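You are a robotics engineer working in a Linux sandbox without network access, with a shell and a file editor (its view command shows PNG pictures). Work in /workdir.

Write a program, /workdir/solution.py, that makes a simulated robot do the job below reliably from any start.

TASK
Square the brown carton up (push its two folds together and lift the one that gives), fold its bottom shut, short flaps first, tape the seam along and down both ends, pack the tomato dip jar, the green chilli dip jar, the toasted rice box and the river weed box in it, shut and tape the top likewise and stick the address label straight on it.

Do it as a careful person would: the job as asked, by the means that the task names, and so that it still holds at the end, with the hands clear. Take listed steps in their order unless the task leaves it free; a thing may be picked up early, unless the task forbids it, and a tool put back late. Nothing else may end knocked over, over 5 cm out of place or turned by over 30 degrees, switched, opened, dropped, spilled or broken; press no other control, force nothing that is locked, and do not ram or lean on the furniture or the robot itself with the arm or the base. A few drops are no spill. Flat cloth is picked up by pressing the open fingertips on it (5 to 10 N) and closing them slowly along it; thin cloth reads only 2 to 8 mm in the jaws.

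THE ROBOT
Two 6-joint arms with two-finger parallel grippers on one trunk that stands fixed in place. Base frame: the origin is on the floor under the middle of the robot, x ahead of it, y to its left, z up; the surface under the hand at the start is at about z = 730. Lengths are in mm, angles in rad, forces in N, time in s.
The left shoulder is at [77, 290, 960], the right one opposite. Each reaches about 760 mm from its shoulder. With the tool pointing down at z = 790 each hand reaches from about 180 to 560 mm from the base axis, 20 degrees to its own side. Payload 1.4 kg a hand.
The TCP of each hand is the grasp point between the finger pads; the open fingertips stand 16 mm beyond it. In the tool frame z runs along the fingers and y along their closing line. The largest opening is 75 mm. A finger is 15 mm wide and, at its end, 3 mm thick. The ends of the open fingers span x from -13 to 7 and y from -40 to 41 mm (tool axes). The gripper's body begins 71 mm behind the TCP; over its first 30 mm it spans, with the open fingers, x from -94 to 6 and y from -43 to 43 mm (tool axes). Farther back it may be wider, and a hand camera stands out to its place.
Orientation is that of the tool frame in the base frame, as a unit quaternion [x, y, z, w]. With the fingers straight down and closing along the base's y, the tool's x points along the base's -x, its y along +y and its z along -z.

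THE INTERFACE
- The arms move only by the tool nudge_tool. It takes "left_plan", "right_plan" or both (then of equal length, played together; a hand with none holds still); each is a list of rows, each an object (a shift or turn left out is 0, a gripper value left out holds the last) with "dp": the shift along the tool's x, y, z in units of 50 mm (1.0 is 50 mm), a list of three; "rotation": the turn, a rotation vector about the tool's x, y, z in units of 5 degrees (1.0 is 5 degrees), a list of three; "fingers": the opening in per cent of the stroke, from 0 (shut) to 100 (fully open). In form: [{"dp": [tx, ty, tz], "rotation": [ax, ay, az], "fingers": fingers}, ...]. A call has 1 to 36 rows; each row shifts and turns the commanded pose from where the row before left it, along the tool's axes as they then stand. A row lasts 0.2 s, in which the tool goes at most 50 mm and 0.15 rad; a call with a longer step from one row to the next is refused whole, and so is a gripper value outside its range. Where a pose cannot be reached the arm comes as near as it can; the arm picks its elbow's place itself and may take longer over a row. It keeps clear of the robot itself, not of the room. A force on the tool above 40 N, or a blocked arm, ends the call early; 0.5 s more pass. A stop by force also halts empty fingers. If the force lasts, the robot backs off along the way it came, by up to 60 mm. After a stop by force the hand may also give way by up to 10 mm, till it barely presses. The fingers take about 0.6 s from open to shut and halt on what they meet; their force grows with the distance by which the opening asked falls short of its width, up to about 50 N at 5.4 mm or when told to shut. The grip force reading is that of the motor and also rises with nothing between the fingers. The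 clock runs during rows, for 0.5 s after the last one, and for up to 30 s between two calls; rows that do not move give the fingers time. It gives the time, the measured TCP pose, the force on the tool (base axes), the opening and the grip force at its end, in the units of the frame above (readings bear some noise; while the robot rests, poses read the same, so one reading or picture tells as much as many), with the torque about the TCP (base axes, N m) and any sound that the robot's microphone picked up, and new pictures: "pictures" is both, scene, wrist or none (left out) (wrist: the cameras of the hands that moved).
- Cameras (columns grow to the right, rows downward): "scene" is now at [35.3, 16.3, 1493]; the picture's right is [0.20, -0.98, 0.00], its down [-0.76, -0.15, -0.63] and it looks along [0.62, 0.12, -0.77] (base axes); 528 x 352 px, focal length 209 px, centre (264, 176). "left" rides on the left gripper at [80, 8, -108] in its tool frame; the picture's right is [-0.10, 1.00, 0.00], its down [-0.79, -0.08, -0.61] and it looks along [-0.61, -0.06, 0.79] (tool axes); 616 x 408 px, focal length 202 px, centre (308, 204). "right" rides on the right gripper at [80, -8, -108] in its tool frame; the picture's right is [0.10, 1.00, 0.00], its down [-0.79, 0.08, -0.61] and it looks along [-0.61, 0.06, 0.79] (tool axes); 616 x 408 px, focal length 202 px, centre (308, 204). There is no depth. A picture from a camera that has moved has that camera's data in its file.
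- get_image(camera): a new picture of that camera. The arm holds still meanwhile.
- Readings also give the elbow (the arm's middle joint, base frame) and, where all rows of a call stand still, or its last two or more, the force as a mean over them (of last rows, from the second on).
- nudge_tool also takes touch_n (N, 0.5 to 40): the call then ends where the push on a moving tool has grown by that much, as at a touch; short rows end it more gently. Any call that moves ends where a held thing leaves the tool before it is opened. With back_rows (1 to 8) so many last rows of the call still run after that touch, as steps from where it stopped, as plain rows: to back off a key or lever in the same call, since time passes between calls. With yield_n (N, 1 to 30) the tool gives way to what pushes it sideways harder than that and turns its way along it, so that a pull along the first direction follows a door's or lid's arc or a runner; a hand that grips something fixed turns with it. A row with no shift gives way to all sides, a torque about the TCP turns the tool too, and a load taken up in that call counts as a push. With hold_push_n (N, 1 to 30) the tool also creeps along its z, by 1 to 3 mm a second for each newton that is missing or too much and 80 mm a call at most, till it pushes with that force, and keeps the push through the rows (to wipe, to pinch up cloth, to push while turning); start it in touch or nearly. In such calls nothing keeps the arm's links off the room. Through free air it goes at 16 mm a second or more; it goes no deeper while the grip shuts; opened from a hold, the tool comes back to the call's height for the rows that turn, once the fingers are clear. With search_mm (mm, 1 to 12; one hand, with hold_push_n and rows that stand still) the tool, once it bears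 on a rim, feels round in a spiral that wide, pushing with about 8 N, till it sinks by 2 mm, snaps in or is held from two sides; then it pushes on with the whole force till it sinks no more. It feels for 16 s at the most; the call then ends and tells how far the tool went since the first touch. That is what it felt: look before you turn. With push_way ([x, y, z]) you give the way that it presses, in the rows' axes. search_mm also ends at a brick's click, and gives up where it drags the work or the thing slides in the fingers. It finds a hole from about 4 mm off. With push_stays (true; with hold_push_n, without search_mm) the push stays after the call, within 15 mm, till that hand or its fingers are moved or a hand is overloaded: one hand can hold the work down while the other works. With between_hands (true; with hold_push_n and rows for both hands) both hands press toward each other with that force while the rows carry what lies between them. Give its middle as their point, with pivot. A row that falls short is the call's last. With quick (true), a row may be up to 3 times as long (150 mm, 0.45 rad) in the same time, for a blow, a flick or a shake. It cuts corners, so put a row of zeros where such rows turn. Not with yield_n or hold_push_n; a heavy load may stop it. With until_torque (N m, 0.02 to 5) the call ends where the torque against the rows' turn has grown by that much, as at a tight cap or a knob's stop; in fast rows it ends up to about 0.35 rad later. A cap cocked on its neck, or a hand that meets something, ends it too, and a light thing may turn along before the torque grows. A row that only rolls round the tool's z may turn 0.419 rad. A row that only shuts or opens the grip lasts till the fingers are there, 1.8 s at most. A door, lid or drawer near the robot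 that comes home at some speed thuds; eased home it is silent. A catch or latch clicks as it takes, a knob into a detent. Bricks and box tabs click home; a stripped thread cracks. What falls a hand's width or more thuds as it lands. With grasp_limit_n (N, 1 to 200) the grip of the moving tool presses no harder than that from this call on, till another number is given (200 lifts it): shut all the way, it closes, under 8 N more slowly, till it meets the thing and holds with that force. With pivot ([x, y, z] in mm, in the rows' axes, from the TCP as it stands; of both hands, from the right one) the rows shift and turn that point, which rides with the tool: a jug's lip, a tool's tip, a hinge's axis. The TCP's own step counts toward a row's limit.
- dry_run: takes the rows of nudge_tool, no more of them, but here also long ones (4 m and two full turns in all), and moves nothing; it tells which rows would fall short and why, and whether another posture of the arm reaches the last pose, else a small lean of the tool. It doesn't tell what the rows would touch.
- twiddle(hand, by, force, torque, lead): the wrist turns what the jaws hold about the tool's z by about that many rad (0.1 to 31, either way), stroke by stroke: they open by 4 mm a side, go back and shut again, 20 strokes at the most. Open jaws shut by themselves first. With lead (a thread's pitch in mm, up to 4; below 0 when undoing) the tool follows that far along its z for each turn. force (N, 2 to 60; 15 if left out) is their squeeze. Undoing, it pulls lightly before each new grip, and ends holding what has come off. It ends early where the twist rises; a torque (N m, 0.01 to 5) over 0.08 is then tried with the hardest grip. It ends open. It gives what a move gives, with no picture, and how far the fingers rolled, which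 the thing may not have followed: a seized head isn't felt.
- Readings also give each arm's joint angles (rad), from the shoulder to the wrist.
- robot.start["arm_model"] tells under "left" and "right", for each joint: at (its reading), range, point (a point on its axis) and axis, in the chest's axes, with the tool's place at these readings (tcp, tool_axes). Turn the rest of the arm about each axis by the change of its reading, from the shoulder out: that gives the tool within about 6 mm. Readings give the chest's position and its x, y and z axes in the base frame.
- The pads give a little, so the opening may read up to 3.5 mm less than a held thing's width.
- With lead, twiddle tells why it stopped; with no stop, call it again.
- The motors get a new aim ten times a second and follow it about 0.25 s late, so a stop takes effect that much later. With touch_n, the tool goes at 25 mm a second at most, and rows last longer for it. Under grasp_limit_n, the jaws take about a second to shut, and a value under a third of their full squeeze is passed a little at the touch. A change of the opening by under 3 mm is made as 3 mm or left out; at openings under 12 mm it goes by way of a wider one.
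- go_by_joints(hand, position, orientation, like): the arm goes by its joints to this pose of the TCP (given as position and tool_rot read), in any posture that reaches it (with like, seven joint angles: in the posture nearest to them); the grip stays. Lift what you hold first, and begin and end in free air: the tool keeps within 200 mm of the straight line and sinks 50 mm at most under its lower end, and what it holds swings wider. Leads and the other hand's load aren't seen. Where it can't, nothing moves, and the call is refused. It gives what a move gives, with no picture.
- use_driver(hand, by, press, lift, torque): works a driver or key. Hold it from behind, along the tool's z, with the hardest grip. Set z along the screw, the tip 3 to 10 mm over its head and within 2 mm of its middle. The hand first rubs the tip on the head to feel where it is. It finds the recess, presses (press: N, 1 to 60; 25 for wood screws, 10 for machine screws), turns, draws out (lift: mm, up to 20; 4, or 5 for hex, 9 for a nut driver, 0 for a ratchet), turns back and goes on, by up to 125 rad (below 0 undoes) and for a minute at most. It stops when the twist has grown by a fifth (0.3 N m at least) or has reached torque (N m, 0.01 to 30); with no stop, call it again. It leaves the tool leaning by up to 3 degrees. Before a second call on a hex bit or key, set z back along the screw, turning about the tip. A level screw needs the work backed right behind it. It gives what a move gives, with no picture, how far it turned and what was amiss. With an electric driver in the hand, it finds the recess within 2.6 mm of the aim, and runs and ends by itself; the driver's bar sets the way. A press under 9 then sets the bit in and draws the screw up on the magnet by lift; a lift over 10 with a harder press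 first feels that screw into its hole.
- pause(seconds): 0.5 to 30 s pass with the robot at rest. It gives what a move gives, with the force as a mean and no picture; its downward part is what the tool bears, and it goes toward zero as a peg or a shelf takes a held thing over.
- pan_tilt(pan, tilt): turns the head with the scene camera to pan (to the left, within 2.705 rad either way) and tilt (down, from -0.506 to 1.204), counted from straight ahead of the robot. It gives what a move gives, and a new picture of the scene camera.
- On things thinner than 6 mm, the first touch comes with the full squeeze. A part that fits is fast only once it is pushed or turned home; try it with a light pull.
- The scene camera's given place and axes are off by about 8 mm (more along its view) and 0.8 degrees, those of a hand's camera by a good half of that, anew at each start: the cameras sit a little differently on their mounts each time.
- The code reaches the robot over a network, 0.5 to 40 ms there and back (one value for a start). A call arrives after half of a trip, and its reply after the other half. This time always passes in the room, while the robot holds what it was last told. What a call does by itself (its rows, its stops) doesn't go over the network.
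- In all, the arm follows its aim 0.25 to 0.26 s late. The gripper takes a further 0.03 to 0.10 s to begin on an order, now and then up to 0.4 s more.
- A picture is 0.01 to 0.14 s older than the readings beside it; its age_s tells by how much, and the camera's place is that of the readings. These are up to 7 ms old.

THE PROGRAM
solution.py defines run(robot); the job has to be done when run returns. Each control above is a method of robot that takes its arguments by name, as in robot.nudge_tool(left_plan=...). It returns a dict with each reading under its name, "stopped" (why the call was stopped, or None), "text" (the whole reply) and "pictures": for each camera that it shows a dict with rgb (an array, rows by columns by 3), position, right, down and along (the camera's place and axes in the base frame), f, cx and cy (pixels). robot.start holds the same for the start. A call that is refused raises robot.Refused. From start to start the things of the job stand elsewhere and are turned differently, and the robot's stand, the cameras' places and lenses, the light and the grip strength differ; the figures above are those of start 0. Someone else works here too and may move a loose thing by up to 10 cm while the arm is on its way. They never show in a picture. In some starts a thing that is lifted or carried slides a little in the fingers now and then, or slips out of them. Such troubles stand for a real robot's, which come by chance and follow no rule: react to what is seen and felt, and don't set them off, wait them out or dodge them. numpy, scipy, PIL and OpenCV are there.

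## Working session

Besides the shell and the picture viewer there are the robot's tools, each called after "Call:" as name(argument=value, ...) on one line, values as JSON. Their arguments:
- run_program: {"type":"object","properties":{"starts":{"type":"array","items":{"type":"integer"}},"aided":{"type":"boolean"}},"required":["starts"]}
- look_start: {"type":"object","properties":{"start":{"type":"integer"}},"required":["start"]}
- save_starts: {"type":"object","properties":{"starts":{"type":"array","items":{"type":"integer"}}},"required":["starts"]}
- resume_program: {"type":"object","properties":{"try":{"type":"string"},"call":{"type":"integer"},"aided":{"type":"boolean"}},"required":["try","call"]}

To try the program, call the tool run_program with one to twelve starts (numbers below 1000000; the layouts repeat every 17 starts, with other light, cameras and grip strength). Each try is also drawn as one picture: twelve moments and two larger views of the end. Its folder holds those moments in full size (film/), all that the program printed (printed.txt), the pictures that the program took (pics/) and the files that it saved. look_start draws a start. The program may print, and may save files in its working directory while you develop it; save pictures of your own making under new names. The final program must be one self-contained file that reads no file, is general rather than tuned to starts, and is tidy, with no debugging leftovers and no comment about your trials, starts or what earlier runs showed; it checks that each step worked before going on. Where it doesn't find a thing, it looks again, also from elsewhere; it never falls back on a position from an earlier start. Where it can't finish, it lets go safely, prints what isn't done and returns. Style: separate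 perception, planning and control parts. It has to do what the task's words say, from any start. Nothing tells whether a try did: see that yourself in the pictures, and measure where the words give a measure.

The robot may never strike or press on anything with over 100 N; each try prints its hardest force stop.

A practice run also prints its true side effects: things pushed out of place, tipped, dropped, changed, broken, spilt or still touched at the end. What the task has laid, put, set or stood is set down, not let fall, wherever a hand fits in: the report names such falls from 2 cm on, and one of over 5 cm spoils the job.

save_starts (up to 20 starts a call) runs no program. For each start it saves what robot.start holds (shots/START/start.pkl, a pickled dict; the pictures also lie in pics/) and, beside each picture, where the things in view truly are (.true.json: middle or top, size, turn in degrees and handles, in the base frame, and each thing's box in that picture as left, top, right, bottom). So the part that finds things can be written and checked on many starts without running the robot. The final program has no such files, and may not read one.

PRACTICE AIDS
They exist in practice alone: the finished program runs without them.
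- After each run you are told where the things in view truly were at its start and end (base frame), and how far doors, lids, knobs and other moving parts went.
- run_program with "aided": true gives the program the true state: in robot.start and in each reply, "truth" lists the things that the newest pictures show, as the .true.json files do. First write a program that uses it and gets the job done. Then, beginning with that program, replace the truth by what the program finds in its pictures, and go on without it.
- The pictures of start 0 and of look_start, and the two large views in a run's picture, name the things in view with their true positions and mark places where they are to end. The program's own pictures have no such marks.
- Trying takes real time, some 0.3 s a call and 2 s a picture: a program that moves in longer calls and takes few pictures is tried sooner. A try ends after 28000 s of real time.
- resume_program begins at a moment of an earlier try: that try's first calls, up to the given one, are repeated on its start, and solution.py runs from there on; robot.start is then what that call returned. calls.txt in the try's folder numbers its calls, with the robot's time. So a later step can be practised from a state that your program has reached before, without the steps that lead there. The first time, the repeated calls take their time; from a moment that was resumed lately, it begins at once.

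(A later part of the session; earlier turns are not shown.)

```bash
cd /workdir && for r in 055 056 057 058; do echo "=== $r"; sed -n '/^RESUME=/,$p' runs/${r}_start5/solution.py | head -34 | cut -c1-220; cut -c1-150 runs/${r}_start5/printed.txt | grep -v "^shut\|anchor" | head -28; done
```

```text
=== 055
RESUME=('054_start5',362)
def main(b):
    L,R=b.left,b.right
    c=b.box(); g=b.mem['g']; S=seam(c,'bottom').moved(-3.5*Z); b.mem['drag']=0; at=g.inverse()(Gun.ROLLER)
    def force(): 
        lead=R.q_command-R.q_read-R.carrying(R.q)-R.trim
        J=R.model.torques(R.q,np.eye(3),at); W=1/R.model.STIFFNESS**.5
        print('      F est',np.linalg.lstsq((J*W[:,None]),lead*R.model.STIFFNESS*W,rcond=None)[0]@S.R, b.last['text'].count('rip'))
    b.spy(L,S((-40,0,0)),S.R@vec(120,-100,140),carton=c,skip=('gun',))
    b.go(R,gun_at(S,-99,25,-10)*g,carton=c,skip=('gun',)); b.settle(R); force()
    for f in (2,3,4,5,6,8):
        roll(b,S,g,[(-99,12,-10,90,f),(-99,12,-10,90,f),(-88,12,-10,90,f)]); force(); heard='rip' in b.last['text']
        b.look('left')
        if heard: break
        roll(b,S,g,[(-88,12,-10,90,0),(-88,20,-10,90,0),(-99,20,-10,90,0)])
    roll(b,S,g,[(-88,12,-10,90,1),(-55,12,-10,90,1)]); force(); b.look('left')
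    roll(b,S,g,[(-55,12,-10,90,2),(-30,12,-10,90,2)]); force(); b.look('left')
[363]  box [ 470. -180.  852.] X [ 36. -93.  -0.] Y [   2.    1. -100.] shear 89 Fb=90 Ft=-27 Rb=90 Bb=90 Lb=90
      F est [ 0.3 -0.4 -1.4] 2
   >> heard: rip
[370]  (-88, 12, -10) roller [-94.9   1.1  11.8] tilt -9 yaw -0 roll 0 drag 0.3
      F est [ 0.8 -1.2 -3.4] 3
[372]  (-55, 12, -10) roller [-52.6   2.6  11.4] tilt -10 yaw 0 roll 1 drag 0.2
      F est [ 0.5 -0.7 -2.1] 2
[374]  (-30, 12, -10) roller [-31.7   2.2  12. ] tilt -10 yaw -0 roll 1 drag 0.3
      F est [ 0.8 -1.3 -3.6] 2
calls 375
=== 056
RESUME=('055_start5',375)
def main(b):
    L,R=b.left,b.right
    c=b.box(); g=b.mem['g']; S=seam(c,'bottom').moved(-3.5*Z); b.mem['drag']=0; at=g.inverse()(Gun.ROLLER)
    roll(b,S,g,[(-30,12,-10,90,0),(-30,30,-10,90,0)]); b.look('left')
    roll(b,S,g,[(-30,60,10,90,0)]); b.look('left')
    roll(b,S,g,[(-30,120,10,90,0)]); b.look('left')
    b.go(R,gun_at(S,-220,60,-10)*g,carton=c,skip=('gun',)); b.look('left')
    b.go(R,gun_at(S,-160,-50,-20)*g,carton=c,skip=('gun',)); b.look('right')
[376]  box [ 470. -180.  852.] X [ 36. -93.  -0.] Y [   2.    1. -100.] shear 89 Fb=90 Ft=-27 Rb=90 Bb=90 Lb=90
[377]  (-30, 30, -10) roller [-31.8  -0.4  31.6] tilt -10 yaw -0 roll -0 drag 0.1
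   STOP stopped in row 10 (right hand): the arm was blocked; the commanded pose is now the measured one
[379]  (-30, 60, 10) roller [-22.6  31.   33.4] tilt 8 yaw -0 roll 6 drag 0.1
   >> heard: snap
[381]  (-30, 120, 10) roller [-33.6 -23.3 160.5] tilt 12 yaw 1 roll -8 drag 0.3
calls 387
=== 057
RESUME=('056_start5',387)
def main(b):
    L,R=b.left,b.right
    c=b.box(); g=b.mem['g']; S=seam(c,'bottom').moved(-1.5*Z)
    b.go(R,gun_at(S,-280,60,-10)*g,carton=c,skip=('gun',))
    t=vec(7,0,16)
    def at(yaw,d=vec(0,0,0)): return tip_pose(S.p+d,down(-48+yaw,42),t)
    b.go(L,at(0,25*Z),75,carton=c,skip=('gun',)); b.settle(L); b.move(left=at(0),speed=40); b.bear(L,-8*Z,t); b.state('press',arms=[L]); b.box()
    for d in (15,30,45):
        b.move(left=at(0,vec(-.3,.95,0)*d),speed=40); print('   F',L.model.stiffness(L.q,t)@(L.goal(t)-L.pose(t)),'tip',L.pose(t)-S.p)
    b.box(); d=vec(-.3,.95,0)*45
    for yaw in (15,30,-10,-40):
        b.move(left=at(yaw,d),speed=40); print('   yaw',heading(L.pose.R[:,1])-90+48); c=b.box(); print('      carton',heading(c.pose.R[:,0]))
    b.bear(L,0*Z); b.move(left=L.goal.moved(40*Z))
[388]  box [ 470. -180.  852.] X [ 36. -93.  -0.] Y [   2.    1. -100.] shear 89 Fb=90 Ft=-27 Rb=90 Bb=90 Lb=90
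[399] press | L tip[ 475.4 -184.6  910.7] lag[-2.6  0.1 -6. ] F[-2.  3.  9.] w74.8
[400]  box [ 471. -181.  852.] X [ 35. -94.   0.] Y [   2.    1. -100.] shear 89 Fb=90 Ft=-27 Rb=90 Bb=90 Lb=90
   F [-1.9  2.6  1. ] tip [2.2 2.1 6.4]
   F [-2.2  3.4  1.5] tip [-3.3 13.2  5.9]
   F [-2.   3.2  1.4] tip [-8.7 27.6  6. ]
[404]  box [ 460. -153.  852.] X [ 34. -94.  -0.] Y [   2.    1. -100.] shear 89 Fb=90 Ft=-27 Rb=90 Bb=90 Lb=90 Lt=2
   yaw 14.001967344147857
[406]  box [ 456. -141.  852.] X [ 36. -93.   0.] Y [   3.    1. -100.] shear 89 Fb=90 Ft=-27 Rb=90 Bb=90 Lb=90 Lt=3
      carton -68.99285580039998
   yaw 29.615302373940963
[408]  box [ 451. -136.  852.] X [ 40. -91.   0.] Y [   3.    1. -100.] shear 89 Fb=90 Ft=-27 Rb=90 Bb=90 Lb=90 Lt=2
      carton -66.1485319582082
   yaw -8.17344179964725
[410]  box [ 455. -133.  852.] X [ 28. -96.  -0.] Y [   3.    1. -100.] shear 89 Fb=90 Ft=-27 Rb=90 Bb=90 Bt=2 Lb=90
      carton -73.53021366543022
   yaw -39.18939198921491
[412]  box [ 458. -141.  852.] X [ 28. -96.   0.] Y [   3.    1. -100.] shear 89 Fb=90 Ft=-27 Rb=90 Bb=90 Bt=2 Lb=90
      carton -73.9476403180377
calls 416
=== 058
RESUME=('057_start5',416)
def main(b):
    L,R=b.left,b.right
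    c=b.box(); t=b.T['address label']; P=b.gauge*Pose(t['centre'],rz(t['yaw']+90)); print(t, P.p)
    for off in ((-130,0,110),(-170,20,-10),(-110,110,25)):
        b.spy(L,P((-40,0,0)),off,carton=c,skip=('gun',)); print([v for k,v in b.seen.items() if 'label' in k])
    t=b.T['carton leaflet']; P=b.gauge(t['centre'])
    b.spy(L,P+vec(-30,0,-50),(-200,60,110),carton=c,skip=('gun',))
[417]  box [ 462. -149.  852.] X [ 27. -96.  -0.] Y [   2.    1. -100.] shear 89 Fb=90 Ft=-27 Rb=90 Bb=90 Lb=90
{'name': 'address label', 'centre': [736.0, 132.0, 805.0], 'size': [76.0, 114.0, 0.0], 'yaw': -97.0, 'tilt': 0, 'foot_top_z': [804.0, 806.0]} [729.9 1
[{'name': 'address label', 'centre': [736.0, 132.0, 805.0], 'size': [76.0, 114.0, 0.0], 'yaw': -97.0, 'tilt': 0, 'foot_top_z': [804.0, 806.0]}, {'name
[{'name': 'address label', 'centre': [736.0, 132.0, 805.0], 'size': [76.0, 114.0, 0.0], 'yaw': -97.0, 'tilt': 0, 'foot_top_z': [804.0, 806.0]}, {'name
[{'name': 'address label', 'centre': [736.0, 132.0, 805.0], 'size': [76.0, 114.0, 0.0], 'yaw': -97.0, 'tilt': 0, 'foot_top_z': [804.0, 806.0]}, {'name
!! no view (-200, 60, 110)
calls 424
```

```bash
cd /workdir && sed -n 1,215p src/20_perception.py; sed -n '/^class Thing/,/^class Gun/p' src/10_geometry.py; sed -n '/^class World/,$p' src/25_finding.py
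```

```text
# ======================================================================
# Perception: pictures, silhouettes and calibration
# ======================================================================

# The middle and the half width of each paint, in log(red / green) and log(blue / green).
PAINTS = {"table": (-0.20, -0.15, 0.12, 0.11), "card": (0.24, -0.40, 0.16, 0.27),
          "tape": (0.48, -0.90, 0.19, 0.36), "red": (1.15, -0.12, 0.50, 0.30),
          "green": (-0.65, -0.55, 0.35, 0.24), "yellow": (0.16, -1.10, 0.15, 0.48),
          "teal": (-0.90, 0.00, 0.46, 0.17), "white": (0.00, -0.04, 0.13, 0.16)}


class View:
    """One picture, with the camera's pose (x right, y down, z ahead)."""

    def __init__(self, name, picture):
        self.name, self.rgb = name, np.asarray(picture["rgb"])
        self.f, self.centre = picture["f"], vec(picture["cx"], picture["cy"])
        R = np.array([picture["right"], picture["down"], picture["along"]], float).T
        self.given = Pose(picture["position"], Rotation.from_matrix(R).as_matrix())
        self.pose, self.q, self.opening = self.given, None, None
        self.cast, self.table_level = np.zeros(2), 135.0
        self.blockers, self.screens = np.zeros((0, 4)), []
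        self.cache = {}

    def project(self, points, pose=None):
        local = (pose or self.pose).local(points)
        depth = local[..., 2]
        return local[..., :2] / np.maximum(depth, 8)[..., None] * self.f + self.centre, depth

    def at_height(self, pixels, z):
        flat = (np.asarray(pixels, float) - self.centre) / self.f
        rays = np.concatenate([flat, np.ones_like(flat[..., :1])], -1) @ self.pose.R.T
        return self.pose.p + rays * ((z - self.pose.p[2]) / np.minimum(rays[..., 2:], -1e-3))

    @staticmethod
    def sample(image, pixels, outside=np.nan):
        return map_coordinates(image, [pixels[..., 1] - 0.5, pixels[..., 0] - 0.5], order=1, cval=outside)

    def colours(self):
        if "colours" not in self.cache:
            self.cache["colours"] = cv2.GaussianBlur(self.rgb.astype(np.float32), (0, 0), 0.6)
        return self.cache["colours"]

    def chroma(self):
        logs = np.log(self.colours() + 4)
        return logs[..., [0, 2]] - logs[..., 1:2] - self.cast

    def likeness(self, *paints):
        """For each pixel, from 0 to 1, how much it looks like one of the paints."""
        for paint in set(paints) - set(self.cache):
            off = (((self.chroma() - PAINTS[paint][:2]) / PAINTS[paint][2:]) ** 2).sum(-1)
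            self.cache[paint] = (1 / (1 + off ** 3)).astype(np.float32)
            if paint == "white":
                self.cache[paint] *= np.clip(self.colours()[..., 1] / self.table_level * 3 - 2.2, 0, 1)
        return np.maximum.reduce([self.cache[paint] for paint in paints])

    def balance(self):
        """The camera's colour cast and its brightness, as the green table shows them."""
        chroma, level = self.chroma() - PAINTS["table"][:2], self.colours()[..., 1]
        cast = np.zeros(2)
        for width in (0.13, 0.08, 0.06):
            table = (norm(chroma - cast) < width) & (level > 60)
            if table.sum() < 400:
                return self.cast, self.table_level
            cast = np.median(chroma[table], 0)
        return self.cast + cast, float(np.median(level[table]))

    def sees(self, points, border=4):
        """Whether points lie in the picture with no screen and no part of the robot before them."""
        pixels, depth = self.project(points)
        free = (depth > 25) & (np.abs(pixels - self.centre) < self.centre - border).all(-1)
        rays, balls = points - self.pose.p, self.blockers[:, :3] - self.pose.p
        free &= self.pose.p[0] + rays[..., 0] * np.clip(
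            (self.pose.p[2] - PLATE_TOP) / np.maximum(-rays[..., 2], 1), 0, 1) > PLATE_FRONT + 4
        for screen in self.screens:
            free &= ~screen.hides(self.pose.p, points)
        along = unit(rays) @ balls.T
        aside = np.sqrt(np.maximum((balls ** 2).sum(1) - along ** 2, 0))
        hidden = (aside < self.blockers[:, 3] + 2) & (along > 0) & (along < norm(rays)[..., None] + 5)
        return free & ~hidden[..., norm(balls) > self.blockers[:, 3] + 15].any(-1)

    def share(self, points, *paints):
        """The part of some points that shows a paint, and the part of them that is in sight."""
        seen = self.sees(points)
        values = self.sample(self.likeness(*paints), self.project(points[seen])[0], 0)
        return (float((values > 0.5).mean()) if seen.any() else 0.0), float(seen.mean())


def derivative(function, values, h=1e-4):
    """The derivatives of an array function, one for each value along the first axis."""
    at = function(values)
    return np.array([(function(values + h * e) - at) / h for e in np.eye(len(values))]).reshape(-1, *at.shape)


class Sighting:
    """The outer silhouette of some convex bodies in one view, and the edges found near it."""

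    def __init__(self, view, pose, bodies, paints, reach):
        self.view, self.pose = view, pose
        self.trace(bodies)
        self.pixels, depth = view.project(self.points, pose)
        self.scale = view.f / np.maximum(depth, 25)
        self.shifts, self.found = np.zeros(len(depth)), np.zeros(len(depth), bool)
        self.good = self.found
        if len(depth):
            self.seek(paints, np.clip(reach * np.median(self.scale), 2, 45))

    def trace(self, bodies):
        """Set points along the silhouette; each is a blend of two of the bodies' vertices."""
        vertices = np.vstack(bodies)
        pixels, depth = self.view.project(vertices, self.pose)
        ends, owners = [], []
        for k, first in enumerate(np.cumsum([0] + [len(body) for body in bodies[:-1]])):
            hull = first + cv2.convexHull(np.float32(pixels[first:first + len(bodies[k])]), returnPoints=False)[:, 0]
            ends += zip(hull, np.roll(hull, -1))
            owners += [k] * len(hull)
        (a, b), owners = np.array(ends).T, np.array(owners)
        length = norm(pixels[b] - pixels[a]) + 1e-9
        normals = (pixels[b] - pixels[a])[:, ::-1] * (1, -1) / length[:, None]
        step = 2.5 if self.view.name == "scene" else 5.0
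        counts = np.minimum(length / step + 0.75, 60).astype(int) * (np.minimum(depth[a], depth[b]) > 8)
        edge = np.repeat(np.arange(len(a)), counts)
        part = (np.arange(len(edge)) - np.repeat(np.cumsum(counts) - counts, counts) + 0.5) / counts[edge]
        blend = np.eye(len(vertices))[a[edge]] * (1 - part[:, None]) + np.eye(len(vertices))[b[edge]] * part[:, None]
        points = blend @ vertices
        outside = self.view.project(points, self.pose)[0] + 2.5 * normals[edge]
        beyond = outside @ normals.T - (pixels[a] * normals).sum(1)
        covered = (np.maximum.reduceat(beyond, np.unique(owners, return_index=True)[1], 1) < 1).any(1)
        keep = ~covered & self.view.sees(points)
        self.blend, self.points, self.normals = blend[keep], points[keep], normals[edge][keep]

    def seek(self, paints, reach):
        """Find across the silhouette where the paint ends, then the exact place of that edge."""
        offsets = np.arange(-round(reach) - 2, round(reach) + 2.1, 0.5)
        line = self.pixels[:, None] + offsets[:, None] * self.normals[:, None]
        profile = self.view.sample(self.view.likeness(*paints), line)
        steps = np.nan_to_num(profile[:, :-8] + profile[:, 2:-6] - profile[:, 6:-2] - profile[:, 8:]) / 2
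        best = np.argmax(steps - 0.2 * np.abs(offsets[4:-4]) / reach, 1)
        rows, window = np.arange(len(best))[:, None], best[:, None] + np.arange(9)
        colours = np.stack([self.view.sample(channel, line[rows, window], 0)
                            for channel in np.moveaxis(self.view.colours(), -1, 0)], -1)
        contrast = colours[:, :1] - colours[:, -1:]
        cover = ((colours - colours[:, -1:]) * contrast).sum(-1) / ((contrast ** 2).sum(-1) + 1e-3)
        self.shifts = offsets[best] + 0.5 * (np.clip(cover, -0.2, 1.2).sum(1) - 0.5)
        self.found = steps[rows[:, 0], best] > 0.4

    def gradients(self, pose, points):
        """How each point's picture moves outward as the point moves in the room."""
        local = pose.local(points)
        depth = np.maximum(local[:, 2:], 8)
        along = -(self.normals * local[:, :2]).sum(1, keepdims=True) / depth
        return np.hstack([self.normals, along]) * self.view.f / depth @ pose.R.T

    def by_camera(self, pose, points):
        """The same for the camera's shift and turn, both in base axes."""
        gradients = self.gradients(pose, points)
        return np.hstack([-gradients, -cross(points - pose.p, gradients)])


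def leeway(shift, turn, lift=0.2, tilt=0.1):
    """How far a thing's pose may be off: in mm and degrees, along the table and off it."""
    return vec(shift, shift, lift, *np.radians([tilt, tilt, turn]))


class Fit:
    """A thing, changed till its silhouette lies on the edges in some views.

    The spread tells how far each of its values may be off, and the reach how far (mm)
    edges are sought at first. Each view's camera may give a little, too."""
    VIEW_SPREAD = leeway(1.0, 0.2, 1.0, 0.2)

    def __init__(self, views, thing, spread, reach, view_spread=VIEW_SPREAD):
        count = len(spread)
        prior = np.diag(1 / np.concatenate([spread, *[view_spread] * len(views)]) ** 2)
        x = np.zeros(len(prior))
        for reach in [*np.geomspace(reach, 4, 2 + int(3 * np.log(reach / 4))), 4]:
            bodies = thing.changed(x[:count]).bodies()
            motions = derivative(lambda change: np.vstack(thing.changed(change).bodies()), x[:count])
            self.sightings, J = [], []
            for i, view in enumerate(views):
                own = slice(count + 6 * i, count + 6 * i + 6)
                sighting = Sighting(view, twisted(view.pose, x[own]), bodies, thing.paints, reach)
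                rows = np.zeros((len(sighting.points), len(x)))
                rows[:, :count] = (sighting.blend @ motions * sighting.gradients(
                    sighting.pose, sighting.points)).sum(-1).T
                rows[:, own] = sighting.by_camera(sighting.pose, sighting.points)
                self.sightings.append(sighting)
                J.append(rows)
            x, errors, self.information = self.solve(x, np.vstack(J), prior, reach)
        self.change, self.cameras = x[:count], x[count:].reshape(-1, 6)
        self.thing = thing.changed(self.change)
        for sighting, own in zip(self.sightings, np.split(errors, np.cumsum([len(rows) for rows in J]))):
            sighting.good = sighting.found & (np.abs(own) < 1 + 1.2 * sighting.scale)
        self.count = sum(sighting.good.sum() for sighting in self.sightings)
        self.quality = self.count / (len(errors) + 3)

    def solve(self, x, J, prior, reach):
        shifts, found, scale = (np.concatenate([getattr(sighting, name) for sighting in self.sightings])
                                for name in ("shifts", "found", "scale"))
        width = 0.4 + scale * reach / 6
        step = np.zeros(len(x))
        for loose in (4, 2, 1, 1):
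            weights = found / (1 + ((J @ step - shifts) / (loose * width)) ** 2) ** 1.5 / (2 * width ** 2)
            information = J.T @ (J * weights[:, None]) + prior
            step = np.linalg.solve(information, J.T @ (weights * shifts) - prior @ x)
        return x + step, J @ step - shifts, information

    def doubt(self):
        """How far each value may still be off."""
        return np.sqrt(np.diag(np.linalg.inv(self.information)))[:len(self.change)]


def shut_fingertip(view, guess):
class Thing:
    """A rigid thing: the solids that fill it, and those (marks) that show its paints."""
    PRINT, SQUEEZE = 0.0, 200.0

    def __init__(self, name, shape, paints=(), marks=None, turns=range(0, 180, 15)):
        self.name, self.shape, self.paints, self.turns = name, shape, paints, turns
        self.marks, self.pose = marks or shape, on_table(0, 0, 0)

    def at(self, pose):
        other = copy.copy(self)
        other.pose = pose
        return other

    def changed(self, change):
        return self.at(twisted(self.pose, change))

    def bodies(self):
        return [self.pose(mark.vertices()) for mark in self.marks]

    def solids(self):
        return [solid.placed(self.pose) for solid in self.shape]

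    def balls(self, frame):
        """Balls that stand in for the thing, in the frame of the hand that carries it."""
        return np.vstack([solid.placed(frame.inverse()).balls(24) for solid in self.solids()])

    def gap(self, solids, poses=None):
        """How far the thing is from some solids, or would be at each of some poses."""
        balls = np.vstack([solid.balls(36) for solid in self.shape])
        poses = self.pose if poses is None else poses[:, None]
        return (distance(solids, poses(balls[:, :3])) - balls[:, 3]).min(-1) - 5


class Jar(Thing):
    def __init__(self, name, paint):
        super().__init__(name, [Solid(Pose((0, 0, 33)), (52, 52, 66), True)], [paint],
                         [Solid(Pose((0, 0, 58.5)), (43.5, 43.5, 15), True)], turns=[0])


class Packet(Thing):
    """A small box. A white print, so many mm long, parts its paint."""
    PRINT, SQUEEZE = 50.0, 12.0

    def __init__(self, name, paint, size):
        middle = Pose((0, 0, size[2] / 2))
        super().__init__(name, [Solid(middle, size)], [paint, "white"], [Solid(middle, vec(*size) - (1, 1.5, 1))])


GOODS = [Jar("tomato dip jar", "red"), Jar("green chilli dip jar", "green"),
         Packet("river weed box", "teal", (45, 85, 35)), Packet("toasted rice box", "yellow", (45, 75, 40))]


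class Label(Thing):
    """The address label. Its y runs along it, away from the end that overhangs the feeder."""
    WIDTH, LENGTH, FEEDER_TOP = 76.0, 114.0, 75.0

    def __init__(self):
        super().__init__("address label", [Solid(Pose(), (self.WIDTH + 1, self.LENGTH + 1, 0.2))], ["white"])
        self.pose = on_table(0, 0, 0, self.FEEDER_TOP)

    def feeder(self):
        return Thing("label feeder", [block((-60, 60), (-34, 84), (-self.FEEDER_TOP, 0))]).at(self.pose)


class Gun(Thing):
class World:
    """What is known of the room: the table, and the things by their names."""
    TOP = Thing("table", [block((100, 1600), (-1200, 1200), (-200, 0))])

    def __init__(self):
        self.table, self.things = None, {"table": self.TOP}

    def __getitem__(self, name):
        return self.things[name]

    def put(self, thing):
        self.things[thing.name] = thing
        return thing

    def set_table(self, table):
        self.table = table
        self.put(Thing("surroundings", table.solids()).at(Pose()))

    def solids(self, *without):
        return [solid for name, thing in self.things.items() if name not in without for solid in thing.solids()]

    def goods(self):
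        """The goods that are still on the table."""
        return [self.things[good.name] for good in GOODS if good.name in self.things]
```

```bash
cd /workdir
sed -n 1,170p src/10_geometry.py | grep -n "def \|^class " ; sed -n '/^class ArmModel/,/^class Solid/p' src/10_geometry.py | sed -n '1,80p'; cat fake.py | head -90
```

```text
17:class Trouble(Exception):
21:def vec(*values):
25:def norm(v):
29:def unit(v):
33:def cross(a, b):
37:def apply(R, v):
42:def about(axis, radians):
53:def rx(degrees):
57:def ry(degrees):
61:def rz(degrees):
65:def sin(degrees):
69:def cos(degrees):
73:def exp_rot(v):
77:def log_rot(R):
81:def wrap(degrees, period=360):
85:def heading(v):
89:def axes(z, x):
96:def down(yaw=0, pitch=0, roll=0):
101:def grid(*ranges):
106:class Pose:
109:    def __init__(self, p=(0, 0, 0), R=np.eye(3)):
117:    def stack(poses, axis=0):
121:    def __mul__(self, other):
124:    def __call__(self, points):
127:    def __getitem__(self, index):
130:    def inverse(self):
134:    def local(self, points):
137:    def moved(self, shift):
140:    def backed(self, distance):
144:    def turned(self, R, centre):
147:    def towards(self, other, part):
152:    def gap(self, other):
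158:def twist(before, after):
163:def twisted(pose, change):
167:def on_table(x, y, yaw, height=0.0):
class ArmModel:
    """The true arm: the chain with its calibration, its flex and its camera's mount."""
    STIFFNESS = vec(80, 80, 80, 10.5, 10.5, 10.5)
    FLEX = 0.15 / STIFFNESS
    GIVE = 1 / STIFFNESS + FLEX
    SAG = np.radians([0, 0.3, 0.4, 1.0, 1.0, 0])
    SPREAD = np.concatenate([np.radians([0.6, 0.5, 0.9, 3.5, 2.5, 1.3]), [20] * 3,
                             [3, 3, 6], np.radians([0.5] * 3)])

    def __init__(self, chain, mount):
        self.chain, self.given_mount = chain, mount
        self.calibration = np.zeros(15)

    def sag(self, q):
        tool, points, directions = self.chain.links(q)
        hand, forearm = tool((-40, 0, -110))[..., None, :], points[..., 2:4, :].mean(-2, keepdims=True)
        lever = -cross(directions, hand - points)[..., 2]
        lever[..., :3] -= cross(directions, forearm - points)[..., :3, 2]
        return self.SAG * lever / 300

    def true_joints(self, q_read):
        return q_read + self.calibration[:6] + self.sag(q_read)

    def read_joints(self, q):
        return q - self.calibration[:6] - self.sag(q)

    def links(self, q):
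        tool, points, directions = self.chain.links(q)
        shift = self.calibration[6:9]
        return tool.moved(shift), points + shift, directions

    def forward(self, q):
        return self.links(q)[0]

    def inverse(self, pose):
        """Joint angles for poses, and how far (rad) they stay within the arm's limits."""
        q, spare = self.chain.inverse(pose.moved(-self.calibration[6:9]))
        return q, np.minimum(self.margin(q), spare / 80)

    def margin(self, q):
        offset = self.calibration[:6]
        return np.minimum(q - self.chain.low - np.maximum(offset, 0),
                          self.chain.high + np.minimum(offset, 0) - q).min(-1)

    def torques(self, q, force, at=(0, 0, 0)):
        """Joint torques with which a point of the tool exerts a force."""
        tool, points, directions = self.links(q)
        return cross(directions, tool(at)[..., None, :] - points) @ np.asarray(force, float) / 1000

    def stiffness(self, q, at):
        """Force per mm at a point of the tool."""
        levers = self.torques(q, np.eye(3), at)
        return np.linalg.inv(1000 * levers.T @ (levers * self.GIVE[:, None]))

    def mount(self, calibration=None):
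        c = self.calibration if calibration is None else calibration
        return self.given_mount * Pose(c[9:12], exp_rot(c[12:15]))

    def camera(self, q_sagged, calibration):
        tool = self.chain.forward(q_sagged + calibration[:6]).moved(calibration[6:9])
        return tool * self.mount(calibration)


class Solid:
"""kinematic stand-in with stub eyes: fake.py [starts] [v]; catches errors and unreachable poses before a real run"""
import pickle,os,numpy as np,sys,io,contextlib,time
os.makedirs('/tmp/fk',exist_ok=True); os.chdir('/tmp/fk')
src=compile(open('/workdir/solution.py').read(),'solution.py','exec')
def one(S):
    g={}; exec(src,g); Pose,Rot=g['Pose'],g['Rotation']; S=g['START']=g['START'] if S is None else S
    class F:
        class Refused(Exception): pass
        def __init__(s):
            s.start=pickle.load(open(f'/workdir/shots/{S%17}/start.pkl','rb')); s.r=dict(s.start,stopped=None,text='',truth=None)
        def rep(s):
            r=dict(s.r)
            for h,a in g['ARMS'].items():
                q=s.q.setdefault(h,a.q_command); c=s.c.setdefault(h,a.command); q=q-s.lead.get(h,0)
                P=a.model.chain.forward(q); r[h+'_position']=P.p; r[h+'_tool_rot']=Rot.from_matrix(P.R).as_quat(); r[h+'_joint angles']=np.insert(q,2,0); r[h+'_grip_width']=s.w.setdefault(h,a.width)
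            return r
        q,c,w,lead={},{},{},{}
        def nudge_tool(s,**k):
            s.rep(); fr=sys._getframe(); names=[]
            while fr: names.append(fr.f_code.co_name); ends=fr.f_locals['ends'] if fr.f_code.co_name=='play' and 'ends' in fr.f_locals else locals().get('ends'); fr=fr.f_back
            for h,a in g['ARMS'].items():
                for row in k.get(h+'_plan',[]):
                    s.c[h]=s.c[h]*Pose(np.array(row['dp'])*50,g['exp_rot'](np.radians(np.array(row['rotation'])*5))); s.q[h]=a.model.chain.inverse(s.c[h])[0]
                    if 'fingers' in row: s.w[h]=row['fingers']*.75 or (45 if 'pick' in names else 21.8 if 'take_gun' in names else 2.7 if 'grip_card' in names else s.w[h]*(a.holds is not None))
                if a in ends: s.lead[h]=(ends[a][3]+a.carrying(ends[a][2]))/1.13
            return s.rep()
        def go_by_joints(s,hand,position,orientation,like):
            s.rep(); a=g['ARMS'][hand]; s.c[hand]=Pose(position,Rot.from_quat(orientation).as_matrix()); s.q[hand]=a.model.chain.inverse(s.c[hand])[0]; return s.rep()
        def __getattr__(s,n): return lambda **k: s.rep()
    def find(self,thing,*a,**k): return self.world.put(thing)
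    def survey(j):
        W=pickle.load(open('/workdir/worlds.pkl','rb')); vars(j.world).update(g['unplain'](W[S%17 if S%17 in W else 5])); j.park(j.left,j.right)
        j.gun_home,j.place=j.world['tape gun'].pose,j.plan.work_place()
    g['Eyes'].find=find; g['Job'].survey=survey; g['FAKE']=True
    if 'fake_patches' in g: g['fake_patches']()
    o=io.StringIO(); t=time.time()
    with contextlib.redirect_stdout(o): g['run'](F())
    L=o.getvalue().strip().split('\n'); os.replace('log.txt',f'/tmp/fk/log{S}.txt'); os.replace('snaps.pkl',f'/tmp/fk/snaps{S}.pkl')
    print(S,f'{time.time()-t:.0f}s',*(L if 'v' in sys.argv else [l for l in L if '!!' in l] or ['ok',L[-1]]))
for S in [int(a) for a in sys.argv[1:] if a.isdigit()] or (range(17) if 'all' in sys.argv else [None]): one(S)
```

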